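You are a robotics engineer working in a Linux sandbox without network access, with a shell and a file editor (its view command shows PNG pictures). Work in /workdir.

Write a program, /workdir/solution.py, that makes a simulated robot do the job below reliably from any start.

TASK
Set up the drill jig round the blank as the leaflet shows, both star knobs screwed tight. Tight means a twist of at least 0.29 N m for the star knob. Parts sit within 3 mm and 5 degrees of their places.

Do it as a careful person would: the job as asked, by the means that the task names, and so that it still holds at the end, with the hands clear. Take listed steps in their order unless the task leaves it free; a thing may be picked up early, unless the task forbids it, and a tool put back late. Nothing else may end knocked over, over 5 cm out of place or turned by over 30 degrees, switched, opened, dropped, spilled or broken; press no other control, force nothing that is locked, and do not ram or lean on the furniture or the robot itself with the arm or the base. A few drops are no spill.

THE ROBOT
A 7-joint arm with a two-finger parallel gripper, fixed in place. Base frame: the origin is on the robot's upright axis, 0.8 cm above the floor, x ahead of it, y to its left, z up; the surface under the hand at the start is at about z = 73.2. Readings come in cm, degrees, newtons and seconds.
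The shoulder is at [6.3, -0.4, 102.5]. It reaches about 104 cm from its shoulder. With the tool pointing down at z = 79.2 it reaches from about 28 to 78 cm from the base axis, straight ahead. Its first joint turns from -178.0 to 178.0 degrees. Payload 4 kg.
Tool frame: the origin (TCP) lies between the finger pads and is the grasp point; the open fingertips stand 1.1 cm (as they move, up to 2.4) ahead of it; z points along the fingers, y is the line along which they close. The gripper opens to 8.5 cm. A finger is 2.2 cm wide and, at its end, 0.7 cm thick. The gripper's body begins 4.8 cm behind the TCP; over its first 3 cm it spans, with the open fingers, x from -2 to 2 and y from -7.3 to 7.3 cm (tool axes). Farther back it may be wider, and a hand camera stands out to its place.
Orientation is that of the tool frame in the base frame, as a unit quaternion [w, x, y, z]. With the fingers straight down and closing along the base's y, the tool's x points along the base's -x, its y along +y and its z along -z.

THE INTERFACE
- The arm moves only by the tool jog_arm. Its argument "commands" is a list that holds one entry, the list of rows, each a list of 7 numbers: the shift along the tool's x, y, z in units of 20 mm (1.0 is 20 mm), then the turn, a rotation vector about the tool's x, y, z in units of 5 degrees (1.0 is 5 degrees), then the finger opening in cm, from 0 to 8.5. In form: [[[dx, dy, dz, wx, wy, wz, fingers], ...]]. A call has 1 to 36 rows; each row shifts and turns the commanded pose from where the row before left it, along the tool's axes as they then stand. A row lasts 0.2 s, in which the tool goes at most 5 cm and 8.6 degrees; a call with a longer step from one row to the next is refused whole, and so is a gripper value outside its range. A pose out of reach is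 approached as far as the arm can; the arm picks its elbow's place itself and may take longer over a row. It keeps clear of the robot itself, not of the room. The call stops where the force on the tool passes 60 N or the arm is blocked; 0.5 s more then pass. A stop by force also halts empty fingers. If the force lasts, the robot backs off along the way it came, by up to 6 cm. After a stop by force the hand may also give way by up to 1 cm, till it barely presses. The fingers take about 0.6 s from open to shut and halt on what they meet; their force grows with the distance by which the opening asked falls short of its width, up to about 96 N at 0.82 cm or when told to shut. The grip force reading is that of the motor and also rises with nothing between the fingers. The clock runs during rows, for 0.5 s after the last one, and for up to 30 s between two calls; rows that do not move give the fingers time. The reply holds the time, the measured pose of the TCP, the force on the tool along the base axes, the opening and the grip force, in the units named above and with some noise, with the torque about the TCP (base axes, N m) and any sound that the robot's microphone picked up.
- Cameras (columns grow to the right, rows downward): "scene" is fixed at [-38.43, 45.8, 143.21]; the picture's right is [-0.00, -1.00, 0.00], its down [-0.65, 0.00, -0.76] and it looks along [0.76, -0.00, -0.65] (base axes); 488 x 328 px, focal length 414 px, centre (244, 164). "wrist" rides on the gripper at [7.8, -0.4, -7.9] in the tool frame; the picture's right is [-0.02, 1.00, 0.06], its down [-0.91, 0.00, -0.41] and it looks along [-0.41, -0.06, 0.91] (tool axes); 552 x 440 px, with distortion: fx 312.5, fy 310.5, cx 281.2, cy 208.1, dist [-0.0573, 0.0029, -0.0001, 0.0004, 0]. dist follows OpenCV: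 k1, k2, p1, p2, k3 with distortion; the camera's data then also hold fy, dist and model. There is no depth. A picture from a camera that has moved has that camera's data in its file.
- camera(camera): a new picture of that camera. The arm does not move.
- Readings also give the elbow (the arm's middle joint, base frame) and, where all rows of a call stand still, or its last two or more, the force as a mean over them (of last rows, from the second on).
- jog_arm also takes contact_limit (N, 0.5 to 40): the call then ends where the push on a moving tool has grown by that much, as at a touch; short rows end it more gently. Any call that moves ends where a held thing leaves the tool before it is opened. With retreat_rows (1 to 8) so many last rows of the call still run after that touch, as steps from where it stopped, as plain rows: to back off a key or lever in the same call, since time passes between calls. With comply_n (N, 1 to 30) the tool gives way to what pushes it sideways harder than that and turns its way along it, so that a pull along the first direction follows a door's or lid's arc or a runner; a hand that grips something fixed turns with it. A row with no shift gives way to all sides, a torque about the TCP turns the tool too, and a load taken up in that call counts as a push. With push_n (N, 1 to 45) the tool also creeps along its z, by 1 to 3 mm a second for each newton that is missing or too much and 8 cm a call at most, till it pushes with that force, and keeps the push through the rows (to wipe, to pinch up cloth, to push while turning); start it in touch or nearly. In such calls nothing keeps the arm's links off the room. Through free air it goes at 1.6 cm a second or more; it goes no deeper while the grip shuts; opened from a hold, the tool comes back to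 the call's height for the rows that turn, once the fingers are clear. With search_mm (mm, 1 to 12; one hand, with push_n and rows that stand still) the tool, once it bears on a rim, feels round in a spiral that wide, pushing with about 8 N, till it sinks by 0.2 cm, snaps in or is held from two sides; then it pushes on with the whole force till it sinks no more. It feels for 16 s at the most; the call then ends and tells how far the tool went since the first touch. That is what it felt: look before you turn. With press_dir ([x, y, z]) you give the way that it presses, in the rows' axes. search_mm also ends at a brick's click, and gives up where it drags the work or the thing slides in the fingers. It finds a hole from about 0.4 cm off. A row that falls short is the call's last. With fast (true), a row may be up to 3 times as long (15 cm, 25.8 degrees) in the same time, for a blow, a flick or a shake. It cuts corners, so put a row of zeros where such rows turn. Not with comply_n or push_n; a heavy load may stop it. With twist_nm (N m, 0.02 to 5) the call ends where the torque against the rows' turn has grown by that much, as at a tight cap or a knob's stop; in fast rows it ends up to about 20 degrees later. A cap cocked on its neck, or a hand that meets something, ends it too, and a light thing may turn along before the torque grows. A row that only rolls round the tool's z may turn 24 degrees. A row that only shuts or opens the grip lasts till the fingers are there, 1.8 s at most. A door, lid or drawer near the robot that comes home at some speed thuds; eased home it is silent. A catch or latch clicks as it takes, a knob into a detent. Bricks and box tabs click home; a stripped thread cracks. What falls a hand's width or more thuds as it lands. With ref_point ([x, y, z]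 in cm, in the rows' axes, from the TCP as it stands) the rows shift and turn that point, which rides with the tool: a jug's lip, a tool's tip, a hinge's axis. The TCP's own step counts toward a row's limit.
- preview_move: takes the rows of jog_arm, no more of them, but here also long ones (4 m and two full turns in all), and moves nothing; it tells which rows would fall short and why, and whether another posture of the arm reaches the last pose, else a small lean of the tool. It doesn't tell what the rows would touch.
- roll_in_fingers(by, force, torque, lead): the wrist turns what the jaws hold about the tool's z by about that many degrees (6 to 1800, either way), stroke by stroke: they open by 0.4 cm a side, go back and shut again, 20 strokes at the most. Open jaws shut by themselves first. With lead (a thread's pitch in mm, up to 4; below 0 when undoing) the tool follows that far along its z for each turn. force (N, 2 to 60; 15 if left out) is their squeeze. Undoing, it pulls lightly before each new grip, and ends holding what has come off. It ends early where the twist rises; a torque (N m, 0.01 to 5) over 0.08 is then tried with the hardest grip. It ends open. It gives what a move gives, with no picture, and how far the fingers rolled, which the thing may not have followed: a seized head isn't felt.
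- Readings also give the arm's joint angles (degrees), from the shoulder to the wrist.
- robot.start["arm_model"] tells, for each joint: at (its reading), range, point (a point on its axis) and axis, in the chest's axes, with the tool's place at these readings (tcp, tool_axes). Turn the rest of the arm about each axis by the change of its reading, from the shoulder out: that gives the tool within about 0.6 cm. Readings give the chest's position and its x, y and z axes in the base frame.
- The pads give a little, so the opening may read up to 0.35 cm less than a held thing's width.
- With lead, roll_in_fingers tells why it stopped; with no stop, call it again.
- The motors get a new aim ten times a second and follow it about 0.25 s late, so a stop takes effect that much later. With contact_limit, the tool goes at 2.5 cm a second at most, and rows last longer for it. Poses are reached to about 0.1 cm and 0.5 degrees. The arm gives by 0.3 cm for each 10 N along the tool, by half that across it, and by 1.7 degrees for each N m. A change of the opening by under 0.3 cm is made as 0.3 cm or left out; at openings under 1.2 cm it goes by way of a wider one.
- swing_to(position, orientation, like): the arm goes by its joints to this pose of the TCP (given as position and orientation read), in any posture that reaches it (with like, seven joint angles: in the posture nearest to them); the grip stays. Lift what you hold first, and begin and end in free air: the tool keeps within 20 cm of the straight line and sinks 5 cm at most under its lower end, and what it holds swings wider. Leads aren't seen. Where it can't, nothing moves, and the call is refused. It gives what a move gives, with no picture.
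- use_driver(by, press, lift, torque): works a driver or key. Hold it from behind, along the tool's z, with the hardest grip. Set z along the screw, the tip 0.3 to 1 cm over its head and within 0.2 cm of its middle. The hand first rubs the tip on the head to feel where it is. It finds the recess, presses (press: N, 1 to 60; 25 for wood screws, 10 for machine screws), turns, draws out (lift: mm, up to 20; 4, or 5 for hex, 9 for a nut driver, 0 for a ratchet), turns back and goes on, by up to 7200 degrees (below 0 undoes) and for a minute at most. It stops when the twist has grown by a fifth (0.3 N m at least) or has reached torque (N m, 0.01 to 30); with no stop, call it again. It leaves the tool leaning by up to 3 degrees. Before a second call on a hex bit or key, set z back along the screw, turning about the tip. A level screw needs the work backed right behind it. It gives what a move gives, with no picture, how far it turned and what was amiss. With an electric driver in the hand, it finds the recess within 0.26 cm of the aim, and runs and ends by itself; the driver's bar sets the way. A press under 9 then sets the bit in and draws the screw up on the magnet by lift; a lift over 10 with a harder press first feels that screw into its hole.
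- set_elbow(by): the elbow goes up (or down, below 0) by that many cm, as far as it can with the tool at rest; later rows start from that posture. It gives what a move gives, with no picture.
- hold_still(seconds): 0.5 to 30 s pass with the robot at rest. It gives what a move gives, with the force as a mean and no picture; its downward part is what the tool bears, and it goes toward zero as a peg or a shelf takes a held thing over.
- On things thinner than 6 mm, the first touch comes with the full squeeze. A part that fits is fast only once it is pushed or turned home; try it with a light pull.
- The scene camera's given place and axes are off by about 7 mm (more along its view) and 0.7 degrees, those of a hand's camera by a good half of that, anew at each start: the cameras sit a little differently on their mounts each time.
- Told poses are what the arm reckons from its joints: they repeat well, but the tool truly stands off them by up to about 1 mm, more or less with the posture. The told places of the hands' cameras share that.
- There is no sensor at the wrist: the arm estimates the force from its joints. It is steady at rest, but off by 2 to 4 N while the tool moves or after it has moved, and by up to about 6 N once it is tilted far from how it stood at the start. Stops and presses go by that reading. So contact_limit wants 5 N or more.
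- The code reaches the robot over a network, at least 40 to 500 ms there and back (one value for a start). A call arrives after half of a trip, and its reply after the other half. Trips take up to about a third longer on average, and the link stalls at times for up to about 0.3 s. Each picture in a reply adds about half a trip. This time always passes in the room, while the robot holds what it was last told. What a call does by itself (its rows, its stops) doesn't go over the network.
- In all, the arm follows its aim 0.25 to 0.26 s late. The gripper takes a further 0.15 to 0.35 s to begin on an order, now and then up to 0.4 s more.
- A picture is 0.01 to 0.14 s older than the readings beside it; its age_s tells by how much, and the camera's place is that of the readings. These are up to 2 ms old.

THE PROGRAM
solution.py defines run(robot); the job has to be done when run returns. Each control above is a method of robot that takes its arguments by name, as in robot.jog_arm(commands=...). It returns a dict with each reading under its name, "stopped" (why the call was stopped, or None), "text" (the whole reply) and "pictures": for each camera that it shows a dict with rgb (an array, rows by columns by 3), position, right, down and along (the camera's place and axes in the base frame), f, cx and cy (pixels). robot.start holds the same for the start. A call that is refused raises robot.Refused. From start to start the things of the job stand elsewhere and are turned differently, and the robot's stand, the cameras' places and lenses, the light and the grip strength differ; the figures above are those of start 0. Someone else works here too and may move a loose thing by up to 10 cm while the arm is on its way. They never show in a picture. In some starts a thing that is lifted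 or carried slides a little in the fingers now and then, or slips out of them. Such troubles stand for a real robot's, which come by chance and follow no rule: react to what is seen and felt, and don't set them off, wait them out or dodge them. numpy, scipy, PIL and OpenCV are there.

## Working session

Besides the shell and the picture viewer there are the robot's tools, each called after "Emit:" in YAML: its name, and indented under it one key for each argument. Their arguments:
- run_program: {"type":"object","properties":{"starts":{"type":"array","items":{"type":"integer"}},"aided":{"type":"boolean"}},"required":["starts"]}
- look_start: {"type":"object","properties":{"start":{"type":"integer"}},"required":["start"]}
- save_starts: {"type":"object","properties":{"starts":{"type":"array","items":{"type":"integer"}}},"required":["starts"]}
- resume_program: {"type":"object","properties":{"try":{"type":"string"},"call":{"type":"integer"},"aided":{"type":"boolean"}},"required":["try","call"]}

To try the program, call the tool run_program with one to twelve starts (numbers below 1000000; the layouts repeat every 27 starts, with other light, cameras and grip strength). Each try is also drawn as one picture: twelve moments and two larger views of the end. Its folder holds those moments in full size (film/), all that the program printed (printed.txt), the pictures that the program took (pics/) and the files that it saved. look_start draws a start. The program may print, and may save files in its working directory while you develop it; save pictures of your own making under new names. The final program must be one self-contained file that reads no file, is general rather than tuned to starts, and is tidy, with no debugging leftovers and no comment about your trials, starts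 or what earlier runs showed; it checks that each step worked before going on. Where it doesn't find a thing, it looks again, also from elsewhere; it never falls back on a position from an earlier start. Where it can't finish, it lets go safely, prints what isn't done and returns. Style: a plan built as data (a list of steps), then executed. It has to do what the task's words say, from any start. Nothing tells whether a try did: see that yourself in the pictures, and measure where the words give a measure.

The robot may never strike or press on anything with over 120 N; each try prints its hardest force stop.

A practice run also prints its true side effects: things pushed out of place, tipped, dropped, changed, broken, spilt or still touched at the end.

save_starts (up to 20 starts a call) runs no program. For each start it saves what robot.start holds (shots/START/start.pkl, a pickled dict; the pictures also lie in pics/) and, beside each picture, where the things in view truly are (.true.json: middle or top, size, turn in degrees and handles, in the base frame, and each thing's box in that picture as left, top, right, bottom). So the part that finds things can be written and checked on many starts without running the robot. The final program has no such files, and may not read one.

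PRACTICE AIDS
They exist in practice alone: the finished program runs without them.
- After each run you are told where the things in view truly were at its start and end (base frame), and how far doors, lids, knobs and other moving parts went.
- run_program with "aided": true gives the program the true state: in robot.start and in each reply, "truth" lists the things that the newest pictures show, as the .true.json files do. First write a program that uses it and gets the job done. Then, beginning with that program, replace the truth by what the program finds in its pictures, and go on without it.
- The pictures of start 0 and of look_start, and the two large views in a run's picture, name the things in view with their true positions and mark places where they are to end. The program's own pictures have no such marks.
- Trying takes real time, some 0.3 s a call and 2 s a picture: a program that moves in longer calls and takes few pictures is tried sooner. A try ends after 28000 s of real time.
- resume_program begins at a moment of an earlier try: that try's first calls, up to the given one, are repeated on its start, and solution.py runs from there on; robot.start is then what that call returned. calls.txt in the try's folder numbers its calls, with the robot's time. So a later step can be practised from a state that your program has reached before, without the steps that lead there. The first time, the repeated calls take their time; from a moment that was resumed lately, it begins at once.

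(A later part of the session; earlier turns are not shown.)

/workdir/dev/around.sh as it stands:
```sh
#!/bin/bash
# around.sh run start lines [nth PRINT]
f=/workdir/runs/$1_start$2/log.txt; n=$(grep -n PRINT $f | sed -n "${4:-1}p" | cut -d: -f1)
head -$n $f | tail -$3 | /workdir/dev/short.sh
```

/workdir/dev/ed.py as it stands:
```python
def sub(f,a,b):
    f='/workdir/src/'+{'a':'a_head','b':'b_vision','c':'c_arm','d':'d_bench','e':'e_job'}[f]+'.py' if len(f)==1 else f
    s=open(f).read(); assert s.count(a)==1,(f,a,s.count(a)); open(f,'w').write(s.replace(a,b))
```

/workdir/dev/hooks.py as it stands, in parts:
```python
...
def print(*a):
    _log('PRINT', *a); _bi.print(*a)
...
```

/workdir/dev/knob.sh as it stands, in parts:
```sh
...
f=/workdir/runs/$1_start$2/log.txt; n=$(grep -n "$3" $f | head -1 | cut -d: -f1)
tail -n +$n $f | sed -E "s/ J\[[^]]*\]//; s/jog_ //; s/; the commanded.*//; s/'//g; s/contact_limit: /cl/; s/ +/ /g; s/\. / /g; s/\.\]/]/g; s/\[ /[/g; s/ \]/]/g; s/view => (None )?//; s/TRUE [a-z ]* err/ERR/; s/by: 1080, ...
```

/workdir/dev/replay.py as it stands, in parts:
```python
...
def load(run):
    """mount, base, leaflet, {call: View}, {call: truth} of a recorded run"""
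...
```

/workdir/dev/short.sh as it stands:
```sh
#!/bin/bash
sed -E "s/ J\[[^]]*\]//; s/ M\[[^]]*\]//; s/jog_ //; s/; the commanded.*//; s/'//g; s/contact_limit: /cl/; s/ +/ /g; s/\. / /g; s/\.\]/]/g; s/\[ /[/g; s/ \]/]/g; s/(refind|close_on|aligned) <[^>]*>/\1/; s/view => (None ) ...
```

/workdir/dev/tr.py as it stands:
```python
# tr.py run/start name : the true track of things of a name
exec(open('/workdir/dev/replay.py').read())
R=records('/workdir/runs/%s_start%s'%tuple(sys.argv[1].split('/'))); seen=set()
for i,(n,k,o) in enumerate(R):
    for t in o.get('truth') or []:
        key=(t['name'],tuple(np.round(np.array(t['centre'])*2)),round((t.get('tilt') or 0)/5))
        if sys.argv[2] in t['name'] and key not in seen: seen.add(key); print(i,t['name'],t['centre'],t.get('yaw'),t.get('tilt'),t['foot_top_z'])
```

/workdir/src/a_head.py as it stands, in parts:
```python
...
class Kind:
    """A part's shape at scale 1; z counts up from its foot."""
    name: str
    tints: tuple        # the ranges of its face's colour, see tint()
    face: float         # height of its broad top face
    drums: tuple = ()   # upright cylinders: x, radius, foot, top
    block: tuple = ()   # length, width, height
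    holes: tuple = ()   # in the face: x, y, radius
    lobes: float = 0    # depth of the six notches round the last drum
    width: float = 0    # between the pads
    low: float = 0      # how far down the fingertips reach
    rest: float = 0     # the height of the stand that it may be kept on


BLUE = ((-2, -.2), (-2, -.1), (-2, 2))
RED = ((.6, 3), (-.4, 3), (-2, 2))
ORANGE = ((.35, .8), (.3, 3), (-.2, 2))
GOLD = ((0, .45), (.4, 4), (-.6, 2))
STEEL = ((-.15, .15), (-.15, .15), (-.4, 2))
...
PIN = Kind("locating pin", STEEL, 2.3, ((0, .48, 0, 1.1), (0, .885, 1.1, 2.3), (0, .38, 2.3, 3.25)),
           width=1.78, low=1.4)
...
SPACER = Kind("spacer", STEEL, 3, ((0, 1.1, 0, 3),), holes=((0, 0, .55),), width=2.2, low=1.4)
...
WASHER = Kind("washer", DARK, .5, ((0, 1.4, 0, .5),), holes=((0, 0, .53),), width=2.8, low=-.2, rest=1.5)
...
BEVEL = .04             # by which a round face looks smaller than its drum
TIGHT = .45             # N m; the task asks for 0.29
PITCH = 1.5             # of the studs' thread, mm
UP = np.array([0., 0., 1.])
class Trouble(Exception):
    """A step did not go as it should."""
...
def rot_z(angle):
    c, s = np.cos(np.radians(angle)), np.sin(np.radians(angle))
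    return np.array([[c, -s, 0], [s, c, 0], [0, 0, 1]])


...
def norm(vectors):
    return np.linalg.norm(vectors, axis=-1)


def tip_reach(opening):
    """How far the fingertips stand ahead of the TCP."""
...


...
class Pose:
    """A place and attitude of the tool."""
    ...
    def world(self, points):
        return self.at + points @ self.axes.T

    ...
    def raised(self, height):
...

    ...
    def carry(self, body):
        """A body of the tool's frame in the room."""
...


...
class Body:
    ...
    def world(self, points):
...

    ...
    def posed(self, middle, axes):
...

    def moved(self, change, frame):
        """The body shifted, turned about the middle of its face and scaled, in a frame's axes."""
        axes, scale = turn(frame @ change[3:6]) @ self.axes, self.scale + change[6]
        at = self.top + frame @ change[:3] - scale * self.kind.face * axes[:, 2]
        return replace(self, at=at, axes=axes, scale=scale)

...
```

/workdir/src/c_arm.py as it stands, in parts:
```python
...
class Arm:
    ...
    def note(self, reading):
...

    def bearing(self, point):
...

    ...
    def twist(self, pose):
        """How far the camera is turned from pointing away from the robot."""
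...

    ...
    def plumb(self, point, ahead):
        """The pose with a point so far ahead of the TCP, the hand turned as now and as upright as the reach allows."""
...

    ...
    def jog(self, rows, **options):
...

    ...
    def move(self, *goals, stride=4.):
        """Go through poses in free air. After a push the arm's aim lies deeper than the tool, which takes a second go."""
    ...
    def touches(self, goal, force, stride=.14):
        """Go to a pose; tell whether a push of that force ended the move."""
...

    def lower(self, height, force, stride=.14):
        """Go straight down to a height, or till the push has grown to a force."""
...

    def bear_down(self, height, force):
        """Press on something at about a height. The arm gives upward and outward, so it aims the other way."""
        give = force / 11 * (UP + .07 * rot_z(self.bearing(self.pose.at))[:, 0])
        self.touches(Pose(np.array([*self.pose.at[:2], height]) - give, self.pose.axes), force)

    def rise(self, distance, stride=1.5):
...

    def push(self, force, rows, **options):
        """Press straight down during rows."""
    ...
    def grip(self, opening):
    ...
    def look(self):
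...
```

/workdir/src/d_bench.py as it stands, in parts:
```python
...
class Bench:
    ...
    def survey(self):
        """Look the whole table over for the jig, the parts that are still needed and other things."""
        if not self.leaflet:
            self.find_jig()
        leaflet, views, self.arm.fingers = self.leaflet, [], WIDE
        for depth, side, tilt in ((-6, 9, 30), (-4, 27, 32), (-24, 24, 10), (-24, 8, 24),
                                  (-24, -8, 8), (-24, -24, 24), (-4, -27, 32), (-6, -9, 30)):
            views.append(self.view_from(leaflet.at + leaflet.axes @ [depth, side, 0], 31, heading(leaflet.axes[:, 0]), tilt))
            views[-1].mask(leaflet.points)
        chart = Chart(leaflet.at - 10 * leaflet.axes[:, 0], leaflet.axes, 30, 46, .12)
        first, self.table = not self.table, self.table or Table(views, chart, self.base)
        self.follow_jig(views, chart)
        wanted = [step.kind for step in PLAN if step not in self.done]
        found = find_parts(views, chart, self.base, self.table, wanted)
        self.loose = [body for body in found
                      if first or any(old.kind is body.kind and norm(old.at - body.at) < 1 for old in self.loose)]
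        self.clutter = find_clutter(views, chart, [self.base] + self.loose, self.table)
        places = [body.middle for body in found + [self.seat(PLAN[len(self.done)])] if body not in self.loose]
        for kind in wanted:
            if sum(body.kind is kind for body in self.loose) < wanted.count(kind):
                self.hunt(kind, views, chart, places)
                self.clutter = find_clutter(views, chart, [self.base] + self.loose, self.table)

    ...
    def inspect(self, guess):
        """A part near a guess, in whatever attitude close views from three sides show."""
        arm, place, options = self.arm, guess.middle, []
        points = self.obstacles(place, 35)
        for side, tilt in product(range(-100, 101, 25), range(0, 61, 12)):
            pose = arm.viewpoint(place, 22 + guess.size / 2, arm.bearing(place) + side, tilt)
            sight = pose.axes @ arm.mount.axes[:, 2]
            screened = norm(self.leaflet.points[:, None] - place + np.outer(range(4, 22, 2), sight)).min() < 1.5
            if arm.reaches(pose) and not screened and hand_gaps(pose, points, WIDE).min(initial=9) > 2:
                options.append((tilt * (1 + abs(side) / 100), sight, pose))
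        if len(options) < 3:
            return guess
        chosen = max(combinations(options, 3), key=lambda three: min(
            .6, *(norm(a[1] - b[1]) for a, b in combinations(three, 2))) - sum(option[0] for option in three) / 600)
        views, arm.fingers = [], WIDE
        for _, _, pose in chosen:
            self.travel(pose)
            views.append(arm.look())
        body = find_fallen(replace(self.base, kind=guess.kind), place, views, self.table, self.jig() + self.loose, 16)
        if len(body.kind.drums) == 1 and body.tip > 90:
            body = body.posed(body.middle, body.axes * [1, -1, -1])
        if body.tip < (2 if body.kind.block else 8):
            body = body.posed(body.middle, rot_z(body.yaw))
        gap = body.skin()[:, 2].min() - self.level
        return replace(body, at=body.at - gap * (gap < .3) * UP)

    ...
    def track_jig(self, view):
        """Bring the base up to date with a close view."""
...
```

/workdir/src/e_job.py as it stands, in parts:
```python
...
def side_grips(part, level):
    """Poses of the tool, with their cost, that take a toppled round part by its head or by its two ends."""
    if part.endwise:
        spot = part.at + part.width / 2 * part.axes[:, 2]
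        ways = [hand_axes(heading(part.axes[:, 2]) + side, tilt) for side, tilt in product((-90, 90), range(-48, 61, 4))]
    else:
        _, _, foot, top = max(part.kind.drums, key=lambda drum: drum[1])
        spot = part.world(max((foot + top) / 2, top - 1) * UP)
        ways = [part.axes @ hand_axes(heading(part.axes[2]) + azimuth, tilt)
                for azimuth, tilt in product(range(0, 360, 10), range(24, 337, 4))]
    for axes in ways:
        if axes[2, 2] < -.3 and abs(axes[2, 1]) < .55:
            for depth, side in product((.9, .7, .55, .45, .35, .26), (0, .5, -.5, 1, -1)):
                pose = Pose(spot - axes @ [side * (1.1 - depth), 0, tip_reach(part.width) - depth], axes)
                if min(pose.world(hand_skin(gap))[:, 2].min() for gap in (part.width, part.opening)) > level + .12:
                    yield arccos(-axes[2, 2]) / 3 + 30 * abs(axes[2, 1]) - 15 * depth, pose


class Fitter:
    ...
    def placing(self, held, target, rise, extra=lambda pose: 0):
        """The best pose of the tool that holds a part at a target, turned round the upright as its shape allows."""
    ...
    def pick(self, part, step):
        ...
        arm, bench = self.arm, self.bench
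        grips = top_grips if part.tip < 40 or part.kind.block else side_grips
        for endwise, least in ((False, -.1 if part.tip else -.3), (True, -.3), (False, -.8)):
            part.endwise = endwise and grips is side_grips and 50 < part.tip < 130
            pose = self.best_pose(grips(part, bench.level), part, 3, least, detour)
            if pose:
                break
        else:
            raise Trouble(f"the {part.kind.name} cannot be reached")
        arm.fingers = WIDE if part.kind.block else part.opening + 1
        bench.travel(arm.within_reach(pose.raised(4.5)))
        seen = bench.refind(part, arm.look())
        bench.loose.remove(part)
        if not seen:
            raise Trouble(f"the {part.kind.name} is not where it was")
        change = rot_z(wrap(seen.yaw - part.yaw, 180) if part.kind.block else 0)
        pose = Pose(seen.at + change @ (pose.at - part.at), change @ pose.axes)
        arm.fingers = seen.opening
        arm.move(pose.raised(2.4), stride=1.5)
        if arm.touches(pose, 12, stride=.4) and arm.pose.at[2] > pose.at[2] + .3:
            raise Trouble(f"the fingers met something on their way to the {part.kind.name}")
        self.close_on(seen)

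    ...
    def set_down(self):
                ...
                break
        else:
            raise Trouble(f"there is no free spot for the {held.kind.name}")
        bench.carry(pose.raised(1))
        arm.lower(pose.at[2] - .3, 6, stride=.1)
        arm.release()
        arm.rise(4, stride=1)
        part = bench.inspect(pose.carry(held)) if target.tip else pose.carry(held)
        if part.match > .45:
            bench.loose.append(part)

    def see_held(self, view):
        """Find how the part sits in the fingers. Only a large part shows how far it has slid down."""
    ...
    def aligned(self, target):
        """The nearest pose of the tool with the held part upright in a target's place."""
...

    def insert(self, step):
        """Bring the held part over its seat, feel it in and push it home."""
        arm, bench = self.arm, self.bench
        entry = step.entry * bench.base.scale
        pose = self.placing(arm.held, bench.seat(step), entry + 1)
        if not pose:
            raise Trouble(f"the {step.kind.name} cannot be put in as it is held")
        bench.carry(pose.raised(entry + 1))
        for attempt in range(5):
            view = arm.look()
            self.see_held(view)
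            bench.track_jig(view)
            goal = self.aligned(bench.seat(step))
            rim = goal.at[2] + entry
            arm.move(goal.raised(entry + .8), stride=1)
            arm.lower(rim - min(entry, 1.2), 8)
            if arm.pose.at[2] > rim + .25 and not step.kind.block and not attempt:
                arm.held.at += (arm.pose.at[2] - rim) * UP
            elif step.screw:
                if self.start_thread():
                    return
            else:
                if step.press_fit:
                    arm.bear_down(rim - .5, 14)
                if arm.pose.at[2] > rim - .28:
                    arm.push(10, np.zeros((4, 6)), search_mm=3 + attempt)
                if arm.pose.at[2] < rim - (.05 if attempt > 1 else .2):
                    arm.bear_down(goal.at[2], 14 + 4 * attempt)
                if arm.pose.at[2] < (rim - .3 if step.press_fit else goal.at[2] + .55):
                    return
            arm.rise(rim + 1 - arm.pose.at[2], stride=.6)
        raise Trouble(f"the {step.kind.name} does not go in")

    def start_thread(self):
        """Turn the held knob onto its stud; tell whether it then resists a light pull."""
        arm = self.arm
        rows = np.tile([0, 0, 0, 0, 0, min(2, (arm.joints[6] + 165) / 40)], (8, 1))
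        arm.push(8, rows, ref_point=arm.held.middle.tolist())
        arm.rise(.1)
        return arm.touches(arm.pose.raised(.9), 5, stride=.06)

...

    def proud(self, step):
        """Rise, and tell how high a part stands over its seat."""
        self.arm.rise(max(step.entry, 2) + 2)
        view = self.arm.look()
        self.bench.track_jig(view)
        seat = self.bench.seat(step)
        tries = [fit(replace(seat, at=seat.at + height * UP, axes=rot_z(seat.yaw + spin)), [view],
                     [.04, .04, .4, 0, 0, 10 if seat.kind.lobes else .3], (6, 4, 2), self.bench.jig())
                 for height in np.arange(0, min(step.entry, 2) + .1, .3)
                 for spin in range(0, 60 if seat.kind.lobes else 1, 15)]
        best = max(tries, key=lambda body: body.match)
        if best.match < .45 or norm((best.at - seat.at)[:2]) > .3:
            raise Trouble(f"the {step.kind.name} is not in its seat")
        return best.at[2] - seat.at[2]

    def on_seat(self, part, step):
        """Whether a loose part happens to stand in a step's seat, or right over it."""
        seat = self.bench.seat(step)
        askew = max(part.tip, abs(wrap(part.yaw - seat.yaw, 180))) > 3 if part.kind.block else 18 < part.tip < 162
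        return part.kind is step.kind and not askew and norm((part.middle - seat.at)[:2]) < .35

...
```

```bash
cd /workdir; python3 dev/t31.py 013 | cut -c1-220 | head -30; echo; python3 dev/t31.py 014 | cut -c1-260 | head -20; cat dev/t31.py
```

```text
11 0.02/0/740 0.04/0/720 0.06/0/373 0.04/0/740 0.04/0/710 0.09/0/379 []
13 0.10/0/740 0.14/0/730 0.12/1/183 0.02/1/750 0.21/1/720 0.22/1/143 []
14 0.02/0/730 0.06/0/720 0.25/1/476 1.39/3/710 1.48/3/720 1.92/3/501 0.80/0/16 0.27/4/1 []
16 0.16/0/740 0.16/1/720 0.20/1/655 0.01/0/720 0.17/0/720 0.13/0/681 []
18 0.03/0/750 0.10/1/720 0.02/0/450 0.02/0/750 0.16/1/720 0.06/1/372 []
22 0.07/0/740 0.01/1/710 0.01/0/378 0.09/0/720 0.04/0/720 0.07/0/383 []
23  []
24 0.05/0/740 0.17/1/710 0.04/1/360 0.04/0/740 0.12/0/720 0.05/0/372 []
26 0.07/0/740 0.03/0/720 0.16/1/476 0.02/0/750 0.14/1/730 0.11/0/466 []
4 0.05/4/750 0.14/4/720 0.08/4/450 0.07/0/750 0.01/1/720 0.12/1/475 []
5 0.03/0/730 0.09/0/720 0.07/0/295 0.00/0/740 0.24/1/730 0.07/1/295 []
8  []

0  []
1 0.12/0/830 0.04/0/710 0.03/0/720 0.07/0/244 0.07/0/830 0.03/0/720 0.15/0/720 0.09/0/225 []
14 0.05/0/810 0.02/0/720 0.13/0/476 0.91/3/790 0.58/2/720 0.76/1/501 0.47/0/26 0.08/0/1 []
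18 0.12/0/830 0.11/0/720 0.12/0/372 0.05/0/830 0.13/0/720 0.09/0/311 0.08/0/1 0.01/0/1 0.05/0/1 0.07/0/1 0.02/0/1 0.17/0/1 0.11/0/1 0.24/0/561 0.10/0/237 0.13/0/542 0.13/0/480 0.07/0/434 0.03/0/464 0.05/0/125 []
2  []
22  []
23  []
3  []
4  []
6  [(83, ['heard: thud, thud']), (84, ['heard: thud'])]
7 0.24/0/720 0.07/0/710 0.07/0/720 0.09/0/224 0.06/0/820 0.11/0/710 0.09/0/720 0.10/0/70 []
8 0.10/0/820 0.15/0/720 0.10/0/720 0.43/0/275 0.09/0/830 0.04/0/720 0.12/0/720 0.13/0/244 []
exec(open('/workdir/dev/replay.py').read())
import re
run=sys.argv[1]
for d in sorted(glob.glob('/workdir/runs/%s_start*'%run)):
    R=records(d); last=None; out=[]; snd=[]
    for i,(n,k,o) in enumerate(R):
        if 'position' not in o: continue
        p=tool_pose(o)
        if n=='roll_in_fingers': out.append('%.2f/%.0f/%d'%(norm((p.at-last.at)[:2]),arccos(-last.axes[2,2]),o['fingers rolled']))
        last=p
        s=re.findall(r'heard[^\n]*',o['text'])
        if s: snd.append((i,s))
    print(d.split('start')[1],' '.join(out),snd)
```

```bash
cd /workdir && grep -n "insert #1[45]" runs/014_start14/log.txt; awk '/insert #14/{f=1} f' runs/014_start14/log.txt | grep -E "roll|cl12|limit': 12|PRINT|attempt|start_thread|track_jig" | sed -E "s/ M\[[^]]*\]//; s/jog_ //; s/; the commanded.*//; s/'//g; s/contact_limit: /cl/; s/ +/ /g; s/\. / /g; s/\.\]/]/g; s/\[ /[/g; s/ \]/]/g; s/view => (None )?//; s/TRUE [a-z ]* err/ERR/; s/\{by[^}]*\}//" | cut -c1-170 | head -34
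```

```text
527:insert #14:star knob
559:insert #15:star knob
 track_jig <jig base [36.27 63.18 74.01] y136.0 t0.0 m1.00> ERR [-0.03 -0.02 0.01] tilt 0 yaw -44.0
 start_thread => True 
 343 t749 n2 g4.9 {cl12} -> <[42.52 57.17 83.95] [-19.58 -0.04 0.23]> F[-0 1 -0] op4.97/0 J[61 62 12 42 -11 77 -72]
 344 t813 roll n1 g0.0  -> <[42.53 57.12 83.83] [-109.7 -1.03 -0.67]> F[0 2 -4] op5.40/0 810.0 J[64 62 22 44 -21 76 -158]
 345 t813 n1 g5.4 {cl12} -> <[42.49 57.12 83.95] [-109.7 0.09 -0.07]> F[1 2 -4] op5.40/0 J[64 63 22 42 -20 78 -159]
 346 t876 roll n1 g0.0  -> <[42.47 57.13 83.83] [-109.95 0.51 -0.08]> F[1 0 -2] op5.40/0 720.0 J[64 63 22 41 -20 79 -159]
 347 t877 n1 g5.4 {cl12} -> <[42.51 57.24 84.03] [-109.95 -0.16 -0.03]> F[0 1 -3] op5.40/0 J[64 63 22 42 -20 78 -159]
 348 t931 roll n1 g0.0  -> <[42.45 57.13 83.93] [-8.83 0.7 -0.18]> F[-0 2 -2] op5.40/0 the twist at the wrist rose to the torque asked for 476.0 J[59 62 5 42 -3 76 -65]
 track_jig <jig base [36.31 63.12 74.02] y135.9 t0.0 m0.94> ERR [-0.09 0.02 0.02] tilt 0 yaw -44.0
attempt #15:star knob
 354 t939 n6 g5.1 {cl12} -> <[7.57 69.97 77.84] [74.54 4.24 0.09]> F[0 1 -2] op5.13/0 J[86 66 -9 45 10 65 -19]
 track_jig <jig base [36.39 63.08 74.01] y136.0 t0.0 m0.99> ERR [-0.01 -0.02 0.01] tilt 0 yaw -44.0
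 start_thread => True 
 364 t959 n2 g4.8 {cl12} -> <[30.17 69.05 84.09] [-12.77 0.55 3.29]> F[-1 1 -2] op4.81/0 J[71 72 1 20 0 85 -83]
 365 t1026 roll n1 g0.0  -> <[29.34 68.67 84.07] [-83.39 -2.91 1.55]> F[-1 1 -3] op5.40/0 790.0 J[73 69 9 25 -8 83 -153]
 366 t1027 n1 g5.4 {cl12} -> <[29.35 68.71 84.01] [-83.42 -1.42 0.73]> F[-1 -0 -3] op5.40/0 J[72 73 9 16 -8 89 -153]
 367 t1092 roll n1 g0.0  -> <[28.91 68.33 84] [-84.4 -1.34 0.8]> F[-2 1 -2] op5.40/0 720.0 J[73 71 8 21 -8 86 -154]
 368 t1092 n1 g5.4 {cl12} -> <[28.9 68.31 84.05] [-84.32 -0.48 0.19]> F[-0 1 -4] op5.40/0 J[72 73 8 16 -8 90 -154]
 369 t1150 roll n1 g0.0  -> <[28.43 67.71 83.89] [3.44 0.11 -0]> F[0 1 -1] op5.43/0 the twist at the wrist rose to the torque asked for 501.0 J[72 71 2 21 -2 88 -68]
PRINT Picture 9 of the leaflet: the jig is not where it was.
attempt #15:star knob
 397 t1218 n3 g5.1 {cl12} -> <[28.33 67.45 83.74] [71.29 0.07 0.09]> F[-1 1 -2] op5.13/0 J[77 71 33 24 -31 89 7]
 398 t1233 roll n1 g0.0  -> <[28.65 67.79 83.81] [104.38 0.3 -0.2]> F[1 0 -2] op5.43/0 the twist at the wrist rose to the torque asked for 26.0 J[76 71 26 22 -25 89 38]
PRINT Picture 9 of the leaflet: the jig is not where it was.
attempt #15:star knob
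PRINT Picture 9 of the leaflet: no star knob is in sight.
attempt #15:star knob
 450 t1374 n3 g5.1 {cl12} -> <[28.67 67.66 83.81] [70.88 -0.03 0.16]> F[0 3 -1] op5.13/0 J[77 72 35 21 -33 90 6]
 451 t1386 roll n1 g0.0  -> <[28.62 67.72 83.94] [69.64 -0.04 -0.25]> F[-2 1 -2] op5.37/0 the twist at the wrist rose to the torque asked for 1.0 J[77 72 34 20 -32 91 4]
 track_jig <jig base [34.05 60.96 74.02] y129.6 t0.0 m0.87> ERR [0.05 0.06 0.02] tilt 0 yaw -51.0
PRINT The jig is set up and both knobs are tight.
```

```bash
cd /workdir && for f in runs/01[134]_start*/log.txt; do grep " roll " $f | sed -E 's/.*J\[ *//; s/\]//' | awk -v f=$f '{s=s" "$4} END{if(s!="")print substr(f,6,12), s}' | cut -c1-60; done; python3 - <<'E'
import json,glob,numpy as np
for s in range(27):
    fs=glob.glob('/workdir/shots/%d/pics/*scene*.true.json'%s)
    T=json.load(open(fs[0])); T=T if isinstance(T,list) else T.get('things',T)
    b=[t for t in T if t['name']=='jig base']
    if not b: print(s,None,end='; '); continue
    b=b[0]; c=np.array(b.get('centre') or b.get('middle'))[:2]-[6.3,-.4]; y=np.radians(b.get('yaw',b.get('turn',0))); u=np.array([np.cos(y),np.sin(y)])*9*b['size'][0]/22.4
    print(s,'%.1f'%max(np.linalg.norm(c+u),np.linalg.norm(c-u)),end='; ')
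E
```

```text
011_start4/l  n1 n1 n1 n1 n1 n1
011_start7/l  n1 n1 n1 n1 n1 n1 n1 n1
013_start11/  82 83 82 64 65 64
013_start13/  78 78 77 77 78 78
013_start14/  41 40 39 27 30 32 18 31
013_start16/  49 48 49 37 37 38
013_start18/  84 84 83 67 67 66
013_start22/  61 62 62 35 38 36
013_start24/  70 70 70 58 59 59
013_start26/  56 58 57 77 76 74
013_start4/l  89 89 87 73 74 72
013_start5/l  63 63 63 65 65 64
014_start1/l  73 73 73 71 79 80 80 78
014_start14/  44 41 42 25 21 21 22 20
014_start18/  84 84 83 67 67 67 66 66 66 66 67 66 67 66 65 6
014_start7/l  72 72 73 71 54 52 52 51
014_start8/l  66 66 66 66 73 73 73 70
0 66.0; 1 58.3; 2 65.1; 3 59.2; 4 58.0; 5 61.9; 6 54.8; 7 65.0; 8 60.7; 9 59.5; 10 59.8; 11 61.6; 12 51.7; 13 56.4; 14 73.7; 15 62.7; 16 68.8; 17 58.4; 18 60.7; 19 58.7; 20 64.4; 21 62.8; 22 69.0; 23 64.7; 24 63.5; 25 62.3; 26 63.8; 
```

```bash
cd /workdir && cat dev/replay.py | head -50; grep -hE "^  inspect <locating" runs/01[34]_start*/log.txt | wc -l; for s in 2 22; do grep -E "^  inspect <locating|^pick <locating|PRINT|^set_down" runs/014_start$s/log.txt | head -14 | dev/short.sh | sed -E 's/inspect <[^>]*>/inspect/' | cut -c1-130; done
```

```text
# offline replay of a recorded run: R=records(dir); views(dir) gives (call number, View, truth)
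exec(open('/workdir/dev/common.py').read())
def records(d):
    f=open(d+'/log.pkl','rb'); R=[]
    while True:
        try: R.append(pickle.load(f))
        except Exception: return R
def dec(o):
    o=dict(o); o['pictures']={c:{**p,'rgb':cv2.imdecode(p['rgb'],1)} for c,p in o.get('pictures',{}).items()}; return o
def pic(R,n): return dec(R[n][2])['pictures']['wrist']['rgb'][...,::-1].copy()
if __name__=='__main__' and len(sys.argv)>2 and sys.argv[0].endswith('replay.py'):
    ims=[]; cache={}
    for a in sys.argv[2:]:
        d,ns=a.split(':'); R=cache.setdefault(d,records(glob.glob('/workdir/runs/%s_start%s'%tuple(d.split('/')))[0]))
        for n in ns.split(','):
            im=pic(R,int(n)); cv2.putText(im,d+':'+n,(5,20),0,.7,(0,255,0),2); ims.append(im)
    c=min(len(ims),int(sys.argv[1])); ims+=[0*ims[0]]*(-len(ims)%c); im=np.vstack([np.hstack(ims[i:i+c]) for i in range(0,len(ims),c)])
    k=min(1,1500/im.shape[1]); cv2.imwrite('/tmp/a.png',cv2.resize(im,None,fx=k,fy=k,interpolation=cv2.INTER_AREA))
def load(run):
    """mount, base, leaflet, {call: View}, {call: truth} of a recorded run"""
    R=records('/workdir/runs/%s_start%s'%tuple(run.split('/'))); st=dec(R[0][2]); m=Mount(st,st['pictures']['wrist']); P={}; T={}
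    for i,(n,k,o) in enumerate(R):
        op=o.get('opening',None) if 'opening' in o else op
        if n=='camera' and k['camera']=='wrist': P[i]=(dec(o)['pictures']['wrist'],op); T[i]=o.get('truth')
    b=spot_base(View(st['pictures']['scene']),Chart([6,0],np.eye(3),100,100,.3),75.8); ks=list(P)
    V=[View(P[i][0],m,P[i][1]) for i in ks[:6]]
    base=calibrate(m,[s for s in [(v,outline_base(v,b.top)) for v in V] if s[1]])
    lf=find_leaflet(V,base,heading(base.at-[6,0,0]))
    class Lazy(dict):
        def __missing__(s,i): v=View(P[i][0],m,P[i][1]); v.mask(lf.points); v.rgb=P[i][0]['rgb']; return v
    Z=Lazy(); return m,base,lf,Table([Z[k] for k in ks[6:14]],Chart(lf.at-10*lf.axes[:,0],lf.axes,30,46,.12),base),ks,Z,T,R
def crop(v,c,size=48,out=140,bodies=()):
    p=v.project(np.array(c)); im=cv2.resize(cv2.getRectSubPix(v.rgb,(size,size),tuple(map(float,p))),(out,out),interpolation=cv2.INTER_CUBIC)[...,::-1].copy()
    for b,col in zip(bodies,((0,255,0),(255,0,255),(255,255,0))):
        for q in v.project(b.world(b.outline(v.eye)[:,:3])): cv2.circle(im,tuple(((q-p)*out/size+out/2).round().astype(int).tolist()),1,col,-1)
    return im
def sheet(rows):
    w=max(len(r) for r in rows); z=0*[r for r in rows if r][0][0]
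    cv2.imwrite('/tmp/a.png',np.vstack([np.hstack(r+[z]*(w-len(r))) for r in rows]))
def fallen(run,file='fallen'):
    d=pickle.load(open('/workdir/dev/%s.pkl'%file,'rb'))[run]; m=Mount(d['start'],d['start']['pictures']['wrist']); m.set_error(d['err']); lf=Leaflet(*d['lf']); V=[]
    for p in d['P']: v=View(p,m,8.5); v.mask(lf.points); v.rgb=p['rgb']; V.append(v)
    return Body(BASE,*d['base']),lf,Table(V[:8],Chart(lf.at-10*lf.axes[:,0],lf.axes,30,46,.12),Body(BASE,*d['base'])),V[:8],V[8:],d['T']
def mosaic(chart,views,z):
    lay=[chart.lay(v,z) for v in views]; w=np.array([b/(1+norm((chart.points-v.eye)[...,:2])) for (a,b),v in zip(lay,views)]).argmax(0)
    return np.take_along_axis(np.array([a*b[...,None] for a,b in lay]),w[None,...,None],0)[0].clip(0,255).astype(np.uint8)[...,::-1].copy()
def bench_of(run):
    """a Fitter on a kinematic stand-in with the bench as the run's first survey saw it (cached)"""
    import hashlib; m,base,lf,table,ks,Z,T,R=load(run); V=[Z[k] for k in ks[6:14]]; chart=Chart(lf.at-10*lf.axes[:,0],lf.axes,30,46,.12)
    fn='/tmp/parts_%s.pkl'%run.replace('/','_'); K={k.name:k for k in NAME.values()}
50
pick <pin [16.09 77.23 74.15] y52.6 t0.0 m0.85> #2:pin
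PRINT Picture 3 of the leaflet: the arm stopped in row 1: the held thing left the tool
 inspect => <pin [37.73 49.91 75.38] y-0.0 t0.0 m0.78> ERR [-0.07 -0.09 -0.12] tilt 1 yaw 179.0
pick <pin [7.58 76.08 74.15] y52.6 t0.0 m0.74> #3:pin
PRINT Picture 3 of the leaflet: the pin left the fingers.
 inspect => <pin [16.12 58.45 75.02] y-13.7 t87.7 m0.75> ERR [-0.6 0.13 1.12] tilt 90 yaw -102.0
pick <pin [16.12 58.45 75.02] y-13.7 t87.7 m0.75> #3:pin
set_down
pick <pin [57.73 40.63 74.15] y108.0 t0.0 m0.75> #3:pin
PRINT Picture 4 of the leaflet: the blank does not go in.
set_down
PRINT Picture 5 of the leaflet: the spacer left the fingers.
PRINT Picture 5 of the leaflet: the spacer left the fingers.
PRINT Picture 7 of the leaflet: the gold bush left the fingers.
pick <pin [23.3 48.68 73.87] y43.5 t0.0 m0.77> #2:pin
PRINT Picture 3 of the leaflet: the is not where it was.
set_down
pick <pin [56.58 36.55 73.87] y43.5 t0.0 m0.69> #2:pin
pick <pin [16.27 66.39 73.87] y43.5 t0.0 m0.72> #3:pin
PRINT Picture 3 of the leaflet: the pin is not where it was.
 inspect => <pin [22.91 70.99 74.74] y39.1 t90.1 m0.66> ERR [0.29 0.44 1.14] tilt 90 yaw -56.0
pick <pin [22.91 70.99 74.74] y39.1 t90.1 m0.66> #3:pin
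set_down
 inspect => <pin [34.24 49.55 75.46] y-180.0 t110.0 m0.67> ERR [0.21 -0.14 1.96] tilt 90 yaw -102.0
pick <pin [34.24 49.55 75.46] y-180.0 t110.0 m0.67> #3:pin
set_down
 inspect => <pin [36.95 49.45 74.57] y162.2 t81.3 m0.66> ERR [0.49 -0.1 1.07] tilt 90 yaw 73.0
pick <pin [36.95 49.45 74.57] y162.2 t81.3 m0.66> #3:pin
```

```bash
cd /workdir && cp -r src dev/src_014 && python3 - <<'E'
exec(open('dev/ed.py').read())
sub('c','''    def bear_down(self, height, force):
        """Press on something at about a height. The arm gives upward and outward, so it aims the other way."""
        give = force / 11 * (UP + .07 * rot_z(self.bearing(self.pose.at))[:, 0])
        self.touches(Pose(np.array([*self.pose.at[:2], height]) - give, self.pose.axes), force)
''','''    def nudge(self, shift):
        return self.jog(np.tile([*shift @ self.pose.axes / 4, 0, 0, 0], (2, 1)))

    def bear_down(self, height, force):
        """Press down to a height or up to a force, steering against the arm's sideways give; then ease off."""
        start = aim = self.pose.at
        for _ in range(28):
            shift = (start - self.pose.at) * [1, 1, 0] - rot_z(self.bearing(start)) @ [.04, 0, .22]
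            reading, aim = self.nudge(shift), aim + shift
            if reading["stopped"]:
                return
            if self.pose.at[2] < height or reading["wrist_force"][2] > force:
                break
        self.nudge(self.pose.at - aim)
''')
sub('a','''    def moved(self, change, frame):''','''    def flipped(self):
        """The body turned end for end about its head."""
        _, _, foot, top = self.kind.head
        return replace(self, at=self.world((foot + top) * UP), axes=self.axes * [1, -1, -1])

    def moved(self, change, frame):''')
sub('a','''    rest: float = 0     # the height of the stand that it may be kept on
''','''    rest: float = 0     # the height of the stand that it may be kept on

    @property
    def head(self):
        """Its widest drum."""
        return max(self.drums, key=lambda drum: drum[1])
''')
sub('a','TIGHT = .45             # N m; the task asks for 0.29','SNUG, TIGHT = .35, .65  # N m; the task asks for 0.29')
sub('e','max(part.kind.drums, key=lambda drum: drum[1])','part.kind.head')
sub('d','''        if len(body.kind.drums) == 1 and body.tip > 90:
            body = body.posed(body.middle, body.axes * [1, -1, -1])
''','''        if body.kind in (PIN, SPACER, WASHER) and body.tip > 110:
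            body = body.flipped()
''')
sub('d','''        self.loose = [body for body in found
                      if first or any(old.kind is body.kind and norm(old.at - body.at) < 1 for old in self.loose)]
''','''        self.loose = [body for body in self.loose if body.tip] + [body for body in found if first or any(
            old.kind is body.kind and not old.tip and norm(old.at - body.at) < 1 for old in self.loose)]
''')
s=open('src/e_job.py').read()
a=s.index('    def insert(self'); b=s.index('    def proud(self')
s=s[:a]+'''    def insert(self, step):
        """Bring the held part over its seat, feel it in and push it home."""
        arm, bench = self.arm, self.bench
        entry = step.entry * bench.base.scale
        for attempt in range(5):
            pose = self.placing(arm.held, bench.seat(step), entry + 1,
                                lambda pose: step.screw * max(0, 35 - arm.twist(pose)) / 10)
            if not pose:
                raise Trouble(f"the {step.kind.name} cannot be put in as it is held")
            (arm.move if attempt else bench.carry)(pose.raised(entry + 1))
            view = arm.look()
            self.see_held(view)
            bench.track_jig(view)
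            goal = self.aligned(bench.seat(step))
            home, rim = goal.at[2], goal.at[2] + entry
            arm.move(goal.raised(entry + .8), stride=1)
            arm.lower(rim - min(entry, 1.2), 8)
            if arm.pose.at[2] > rim + .25 and not step.kind.block and not attempt:
                arm.held.at += (arm.pose.at[2] - rim) * UP
            elif step.screw:
                if self.start_thread():
                    return
            else:
                if step.press_fit:
                    arm.bear_down(rim - .4, 24)
                if arm.pose.at[2] > rim - .28:
                    arm.push(10, np.zeros((4, 6)), search_mm=3 + attempt)
                if arm.pose.at[2] < rim - (.05 if attempt > 1 else .2):
                    arm.lower(home - 1, 12)
                    if step.press_fit or arm.pose.at[2] > home + .3:
                        arm.bear_down(home, 42 if step.press_fit else 18 + 4 * attempt)
                if arm.pose.at[2] < (rim - .3 if step.press_fit else home + .55):
                    return
            arm.rise(rim + 1 - arm.pose.at[2], stride=.6)
        raise Trouble(f"the {step.kind.name} does not go in")

    def start_thread(self):
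        """Turn the held knob onto its stud; tell whether it then resists a light pull."""
        arm = self.arm
        arm.push(8, np.tile([0, 0, 0, 0, 0, min(2, (arm.joints[6] + 165) / 100)], (20, 1)))
        arm.rise(.1)
        return arm.touches(arm.pose.raised(.9), 5, stride=.06)

    def tighten(self, step):
        """Screw the knob on its stud down till it is snug, then in short turns till it is tight."""
        arm, seat = self.arm, self.bench.seat(step)
        star, ahead = seat.top, tip_reach(seat.width) - 1.15 * seat.scale
        for angle, torque in ((1080, SNUG), (15, TIGHT)):
            for _ in range(5):
                arm.touches(arm.plumb(star, ahead), 12, stride=.5)
                reading = arm.note(arm.robot.roll_in_fingers(by=angle, force=20, torque=torque, lead=PITCH))
                arm.fingers, star[:2] = arm.opening, arm.pose.world(ahead * UP)[:2]
                if "rose to the torque" in reading["text"]:
                    break
            else:
                raise Trouble("the star knob does not get tight")

    def press(self, step):
        """Press a part home with the fingertips flat on its face; tell how high it then stands over its seat."""
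        arm, seat = self.arm, self.bench.seat(step)
        opening = {PIN: 1.1, SPACER: 1.4, WASHER: 1.4}.get(step.kind, 0) * seat.scale
        pose = arm.plumb(seat.top, tip_reach(opening))
        for clear in (.75, 1.3, step.entry + .5):
            arm.move(pose.raised(clear), stride=1)
            arm.grip(opening)
            if arm.opening < opening + .3:
                break
            arm.grip(seat.opening)
        arm.lower(pose.at[2] - .8, 8)
        arm.bear_down(pose.at[2] - .35, 44)
        height = arm.pose.at[2] - pose.at[2]
        if step.kind is PIN:
            self.check_tip(seat)
        arm.grip(seat.opening)
        return height

    def check_tip(self, pin):
        """Feel that a pin's thin end is the upper one."""
        self.arm.grip(0)
        if .87 < self.arm.opening / pin.scale < 1.2:
            self.arm.grip(pin.opening)
            self.bench.loose.append(pin.flipped())
            raise Trouble("the locating pin is upside down")

'''+s[b:]
open('src/e_job.py','w').write(s)
sub('e','if part.kind.block else 18 < part.tip < 162','if part.kind.block else part.tip > 18')
sub('e','''        else:
            raise Trouble(f"the {part.kind.name} cannot be reached")''','''        else:
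            bench.loose.remove(part)
            raise Trouble(f"the {part.kind.name} cannot be reached")''')
sub('e','''        if part.match > .45:
            bench.loose.append(part)''','''        if part.kind is PIN and part.axes[:, 2] @ pose.carry(held).axes[:, 2] < -.5:
            part = part.flipped()
        if part.match > .45:
            bench.loose.append(part)''')
E
for s in 0 3 7 23; do echo == $s; grep -c PRINT runs/014_start$s/log.txt; grep PRINT runs/014_start$s/log.txt | cut -c1-100 | sed 's/ of the leaflet//' | cat -n | grep -v "held thing left"; done
```

```text
== 0
8
     1	PRINT Picture 3: the locating pin left the fingers.
     2	PRINT Picture 5: the spacer left the fingers.
     3	PRINT Picture 5: the arm fell short of its goal.
     4	PRINT Picture 5: the arm fell short of its goal.
     5	PRINT Picture 5: the fingers met something on their way to the spacer.
     6	PRINT Picture 5: the fingers met something on their way to the spacer.
     7	PRINT Picture 5: the arm fell short of its goal.
     8	PRINT Stopped. Not fitted: spacer, spacer, bush plate, gold bush, gold bush, black bush, black bush,
== 3
7
     1	PRINT Picture 3: the locating pin left the fingers.
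     2	PRINT Picture 3: no locating pin is in sight.
     3	PRINT Picture 3: no locating pin is in sight.
     4	PRINT Picture 3: no locating pin is in sight.
     5	PRINT Picture 3: no locating pin is in sight.
     6	PRINT Picture 3: no locating pin is in sight.
     7	PRINT Stopped. Not fitted: locating pin, blank, spacer, spacer, bush plate, gold bush, gold bush, bl
== 7
6
     1	PRINT Picture 2: the rest button left the fingers.
     2	PRINT Picture 2: the rest button left the fingers.
     3	PRINT Picture 5: the spacer left the fingers.
     4	PRINT Picture 9: the star knob left the fingers.
     5	PRINT Picture 9: the arm fell short of its goal.
     6	PRINT The jig is set up and both knobs are tight.
== 23
10
     4	PRINT Picture 3: the locating pin is not where it was.
     5	PRINT Picture 3: the locating pin is +0.5 cm off its height.
     6	PRINT Picture 3: there is no free spot for the locating pin.
     7	PRINT Picture 3: there is no free spot for the locating pin.
     8	PRINT Picture 3: there is no free spot for the locating pin.
     9	PRINT Picture 3: there is no free spot for the locating pin.
    10	PRINT Stopped. Not fitted: locating pin, blank, spacer, spacer, bush plate, gold bush, gold bush, bl
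```

```bash
cd /workdir && dev/around.sh 014 0 24 3 | grep -vE "^ <|pic" | cut -c1-150; grep -B1 "fell short" runs/014_start0/log.txt | grep -o "SHORT.*\|J\[.*"; echo; dev/around.sh 014 0 7 5 | grep -vE "^ <|pic"| cut -c1-150; echo; dev/around.sh 014 7 8 5 | grep -vE "^ <|pic"| cut -c1-150;  grep -B1 "fell short" runs/014_start7/log.txt | grep -o "SHORT.*\|J\[.*"
```

```text
 192 t468 n15 g8.5 -> <[49.25 51.52 89.54] [148.31 0.2 -0.3]> F[-1 -1 0] op8.53/0 
 inspect <spacer [49.75 49.19 75.05] y0.0 t0.8 m0.93> => <spacer [49.64 49.29 74.85] y-51.3 t0.0 m0.87> ERR [-0.06 -0.01 -0.05] tilt 0 yaw -155.0
 survey => None 
attempt #5:spacer
 194 t476 n8 g4.4 -> <[49.68 49.3 83.04] [110.78 -0.22 0.12]> F[-1 -2 0] op4.32/0 
 refind <spacer [49.7 49.21 74.85] y0.0 t0.0 m0.76> ERR [0 -0.09 -0.05] tilt 0 yaw -155.0
 196 t477 n2 g3.4 -> <[49.66 49.26 82.34] [110.94 0.19 0.13]> F[-4 -5 16] op3.36/4 
 197 t478 n1 g3.4 -> <[49.7 49.27 82.31] [110.36 -0.22 0.12]> F[-8 -9 34] op3.39/8 
PRINT Picture 5 of the leaflet: the arm fell short of its goal.
J[47 60 -3 49  3 71 61]
J[46 60 -6 49  6 72 57]
J[  58   63   25   46  -19   76 -107]

 252 t632 n30 g4.4 -> <[49.65 49.32 83.18] [-68.54 3.88 -0.41]> F[-1 -0 -0] op4.35/0 
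 refind <spacer [49.72 49.21 74.86] y0.0 t0.0 m0.71> ERR [0.02 -0.09 -0.04] tilt 0 yaw -155.0
 254 t634 n2 g3.4 -> <[49.29 49.32 81.14] [-68.61 4.07 -0.27]> F[-6 -2 3] op3.39/3 
 255 t635 n1 g3.4 -> <[49.33 49.35 81.1] [-68.54 3.53 -0.5]> F[-11 -2 6] op3.39/6 
 256 t637 n7 g3.4 {cl12} -> <[50.1 49.85 79.74] [-68.58 3.04 0.83]> F[-0 -0 0] op3.36/0 as was asked
PRINT Picture 5 of the leaflet: the fingers met something on their way to the spacer.

 468 t1221 n1 g0.0 -> <[54.5 2.07 77.65] [4.7 0.01 0.23]> F[-1 0 1] op3.87/86 
 close_on => None <knob [-0.01 0 3.79] y-66.7 t180.0 m0.64>
insert #15:knob
INJECT row 22 36
 469 t1227 n26 g4.7 -> <[46.98 32.83 78.59] [30.13 0.05 -0.25]> F[1 -1 1] op4.68/0 
 470 t1229 n1 g0.0 -> <[46.94 32.86 78.62] [30.13 -0.09 -0.33]> F[1 -1 1] op3.77/85 
 471 t1231 n7 g0.0 -> <[51.73 36.72 81.45] [33.35 -0.6 -0.42]> F[-4 -3 -1] op3.77/85 
PRINT Picture 9 of the leaflet: the arm fell short of its goal.
J[36 51 -6 72  5 58 -9]
```

```bash
cd /workdir && python3 dev/replay.py 3 014/0:193,195,253 && python3 dev/tr.py 014/0 spacer | tail -4; python3 dev/tr.py 014/0 "jig base" | tail -3; grep find_jig runs/014_start0/log.txt | cut -c1-120
```

```text
0 spacer [41.2, 66.6, 74.7] -61.0 0 [73.3, 76.1]
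0 spacer [19.1, 64.9, 74.7] -161.0 0 [73.3, 76.1]
168 spacer [49.7, 49.3, 76.3] -155.0 0 [74.9, 77.7]
285 spacer [49.7, 49.2, 76.3] -155.0 0 [74.9, 77.7]
0 jig base [42.3, 53.0, 76.7] -41.0 0 [73.2, 80.1]
  find_jig => None <jig base [42.29 53.01 73.18] y138.5 t0.0 m0.98> s0.936 [-0.33 -0.12  0.   -0.18  0.12  0.31]
```

View /tmp/a.png

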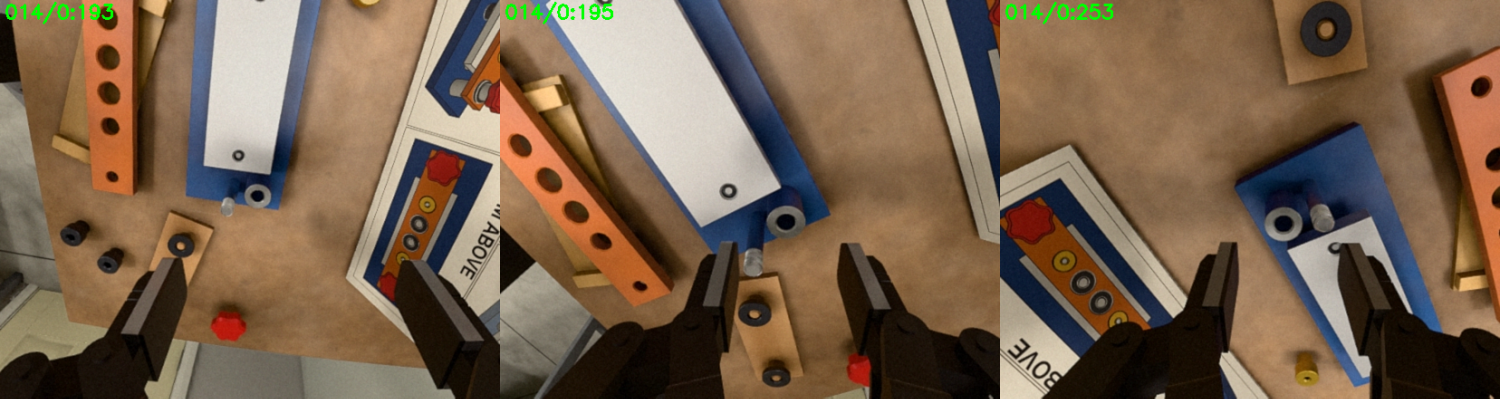

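```bash
cd /workdir && dev/around.sh 014 23 16 6 | grep -vE "^ <|pic" | cut -c1-150; python3 dev/tr.py 014/23 "locating pin" | tail -4; echo; grep -E "inspect|pic" runs/014_start3/log.txt | dev/short.sh | sed -n '20,48p' | grep -B1 inspect | cut -c1-150; python3 dev/tr.py 014/3 "locating pin" | tail -2;  python3 dev/tr.py 014/3 "knob" | tail -3; tail -n +50 dev/replay.py; cat dev/t28.py
```

```text
attempt #3:pin
 276 t735 n13 g4.1 -> <[39.9 53.03 84.22] [119.46 36 0.25]> F[-2 -1 0] op4.22/0 
 refind <pin [39.51 53.74 79.18] y-179.8 t172.3 m0.79> ERR [-0.01 0.1 3.68] tilt 12 yaw 104.0
 278 t737 n2 g3.1 -> <[39.96 53.05 82.1] [119.28 36.53 -0.09]> F[-0 -0 1] op3.08/0 
 279 t739 n7 g3.1 {cl12} -> <[39.96 52.86 79.68] [119.15 36.37 -0]> F[-0 -0 1] op3.08/0 
 280 t740 n1 g0.0 -> <[39.95 52.9 79.73] [119.22 35.95 0.17]> F[-1 0 2] op1.82/66 
 close_on => None <pin [0.44 -0 1] y-67.9 t43.7 m0.79>
set_down
PRINT Picture 3 of the leaflet: there is no free spot for the pin.
312 locating pin [32.9, 47.2, 77.1] -28.0 5 [75.3, 78.9]
313 locating pin [32.9, 47.3, 76.2] -28.0 5 [74.4, 78.0]
314 locating pin [32.7, 47.3, 76.2] -28.0 0 [74.5, 77.9]
389 locating pin [32.7, 47.2, 76.2] -28.0 0 [74.5, 77.9]

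 109 pic 35
 inspect <pin [33.1 60.49 77.1] y-59.9 t138.9 m0.61> => <pin [32.1 61.33 78.33] y150.0 t149.5 m0.32> ERR [-0.61 -0.14 4.43] tilt 90 yaw 44.0
75 locating pin [38.4, 48.5, 76.3] -80.0 2 [74.7, 77.9]
83 locating pin [33.2, 61.2, 74.8] 44.0 90 [73.9, 75.7]
0 star knob [34.4, 62.4, 75.5] -19.0 0 [74.0, 77.0]
83 star knob [34.6, 62.6, 75.6] -19.0 3 [73.9, 77.2]
    fn='/tmp/parts_%s.pkl'%run.replace('/','_'); K={k.name:k for k in NAME.values()}
    if not os.path.exists(fn): pickle.dump([(b.kind.name,b.at,b.axes,b.scale,b.match) for b in find_parts(V,chart,base,table,[s.kind for s in PLAN])],open(fn,'wb'))
    r,f=make(int(run.split('/')[1])%27); b=f.bench; b.base,b.leaflet,b.table=base,lf,table; b.loose=[Body(K[n],*a) for n,*a in pickle.load(open(fn,'rb'))]
    b.clutter=find_clutter(V,chart,[base]+b.loose,table); return r,f,V,chart
# hunt on the recorded surveys: one part at a time is taken as lost, the others are known
exec(open('/workdir/dev/replay.py').read())
cv2.setNumThreads(1)
for run in sys.argv[1:]:
    base,lf,table,V,C,T=fallen(run); chart=Chart(lf.at-10*lf.axes[:,0],lf.axes,30,46,.12)
    b=Bench(None); b.base,b.leaflet,b.table=base,lf,table
    F=find_parts(V,chart,base,table,[s.kind for s in PLAN]); T=[t for t in T if t['name'] in NAME and t['name']!='jig base' and t['centre'][2]>60]
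    good=[f for f in F if any(NAME[t['name']] is f.kind and (t.get('tilt') or 0)<3 and norm(f.at[:2]-t['centre'][:2])<.6 for t in T)]
    lost=[t for t in T if (t.get('tilt') or 0)>3 or not any(norm(f.at[:2]-t['centre'][:2])<.6 for f in good)]
    if run in('010/2','010/3'): lost+=[next(t for t in T if NAME[t['name']] is k and t not in lost) for k in (BLANK,PLATE,WASHER,KNOB,SPACER,GOLD_BUSH,BLACK_BUSH)]
    for t in lost:
        kind=NAME[t['name']]; b.loose=[f for f in good if norm(f.at[:2]-t['centre'][:2])>.6]; out=[]; t0=time.time()
        def inspect(g):
            u=min(T,key=lambda u:norm(g.middle-u['centre'])); d=norm(g.middle-u['centre']); ok=d<1.5 and NAME[u['name']] is kind
            out.append('%s m%.2f t%d d%.1f'%('OK' if ok else u['name'] if d<2 else 'none',g.match,g.tip,d)); return replace(g,match=.8 if ok else .3)
        b.inspect=inspect; b.hunt(kind,V,chart,[f.middle for f in F if f not in b.loose])
        print(run,t['name'],t.get('tilt'),'z%.1f'%(t['foot_top_z'][0]-base.at[2]),out,'%.0fs'%(time.time()-t0),flush=True)
```

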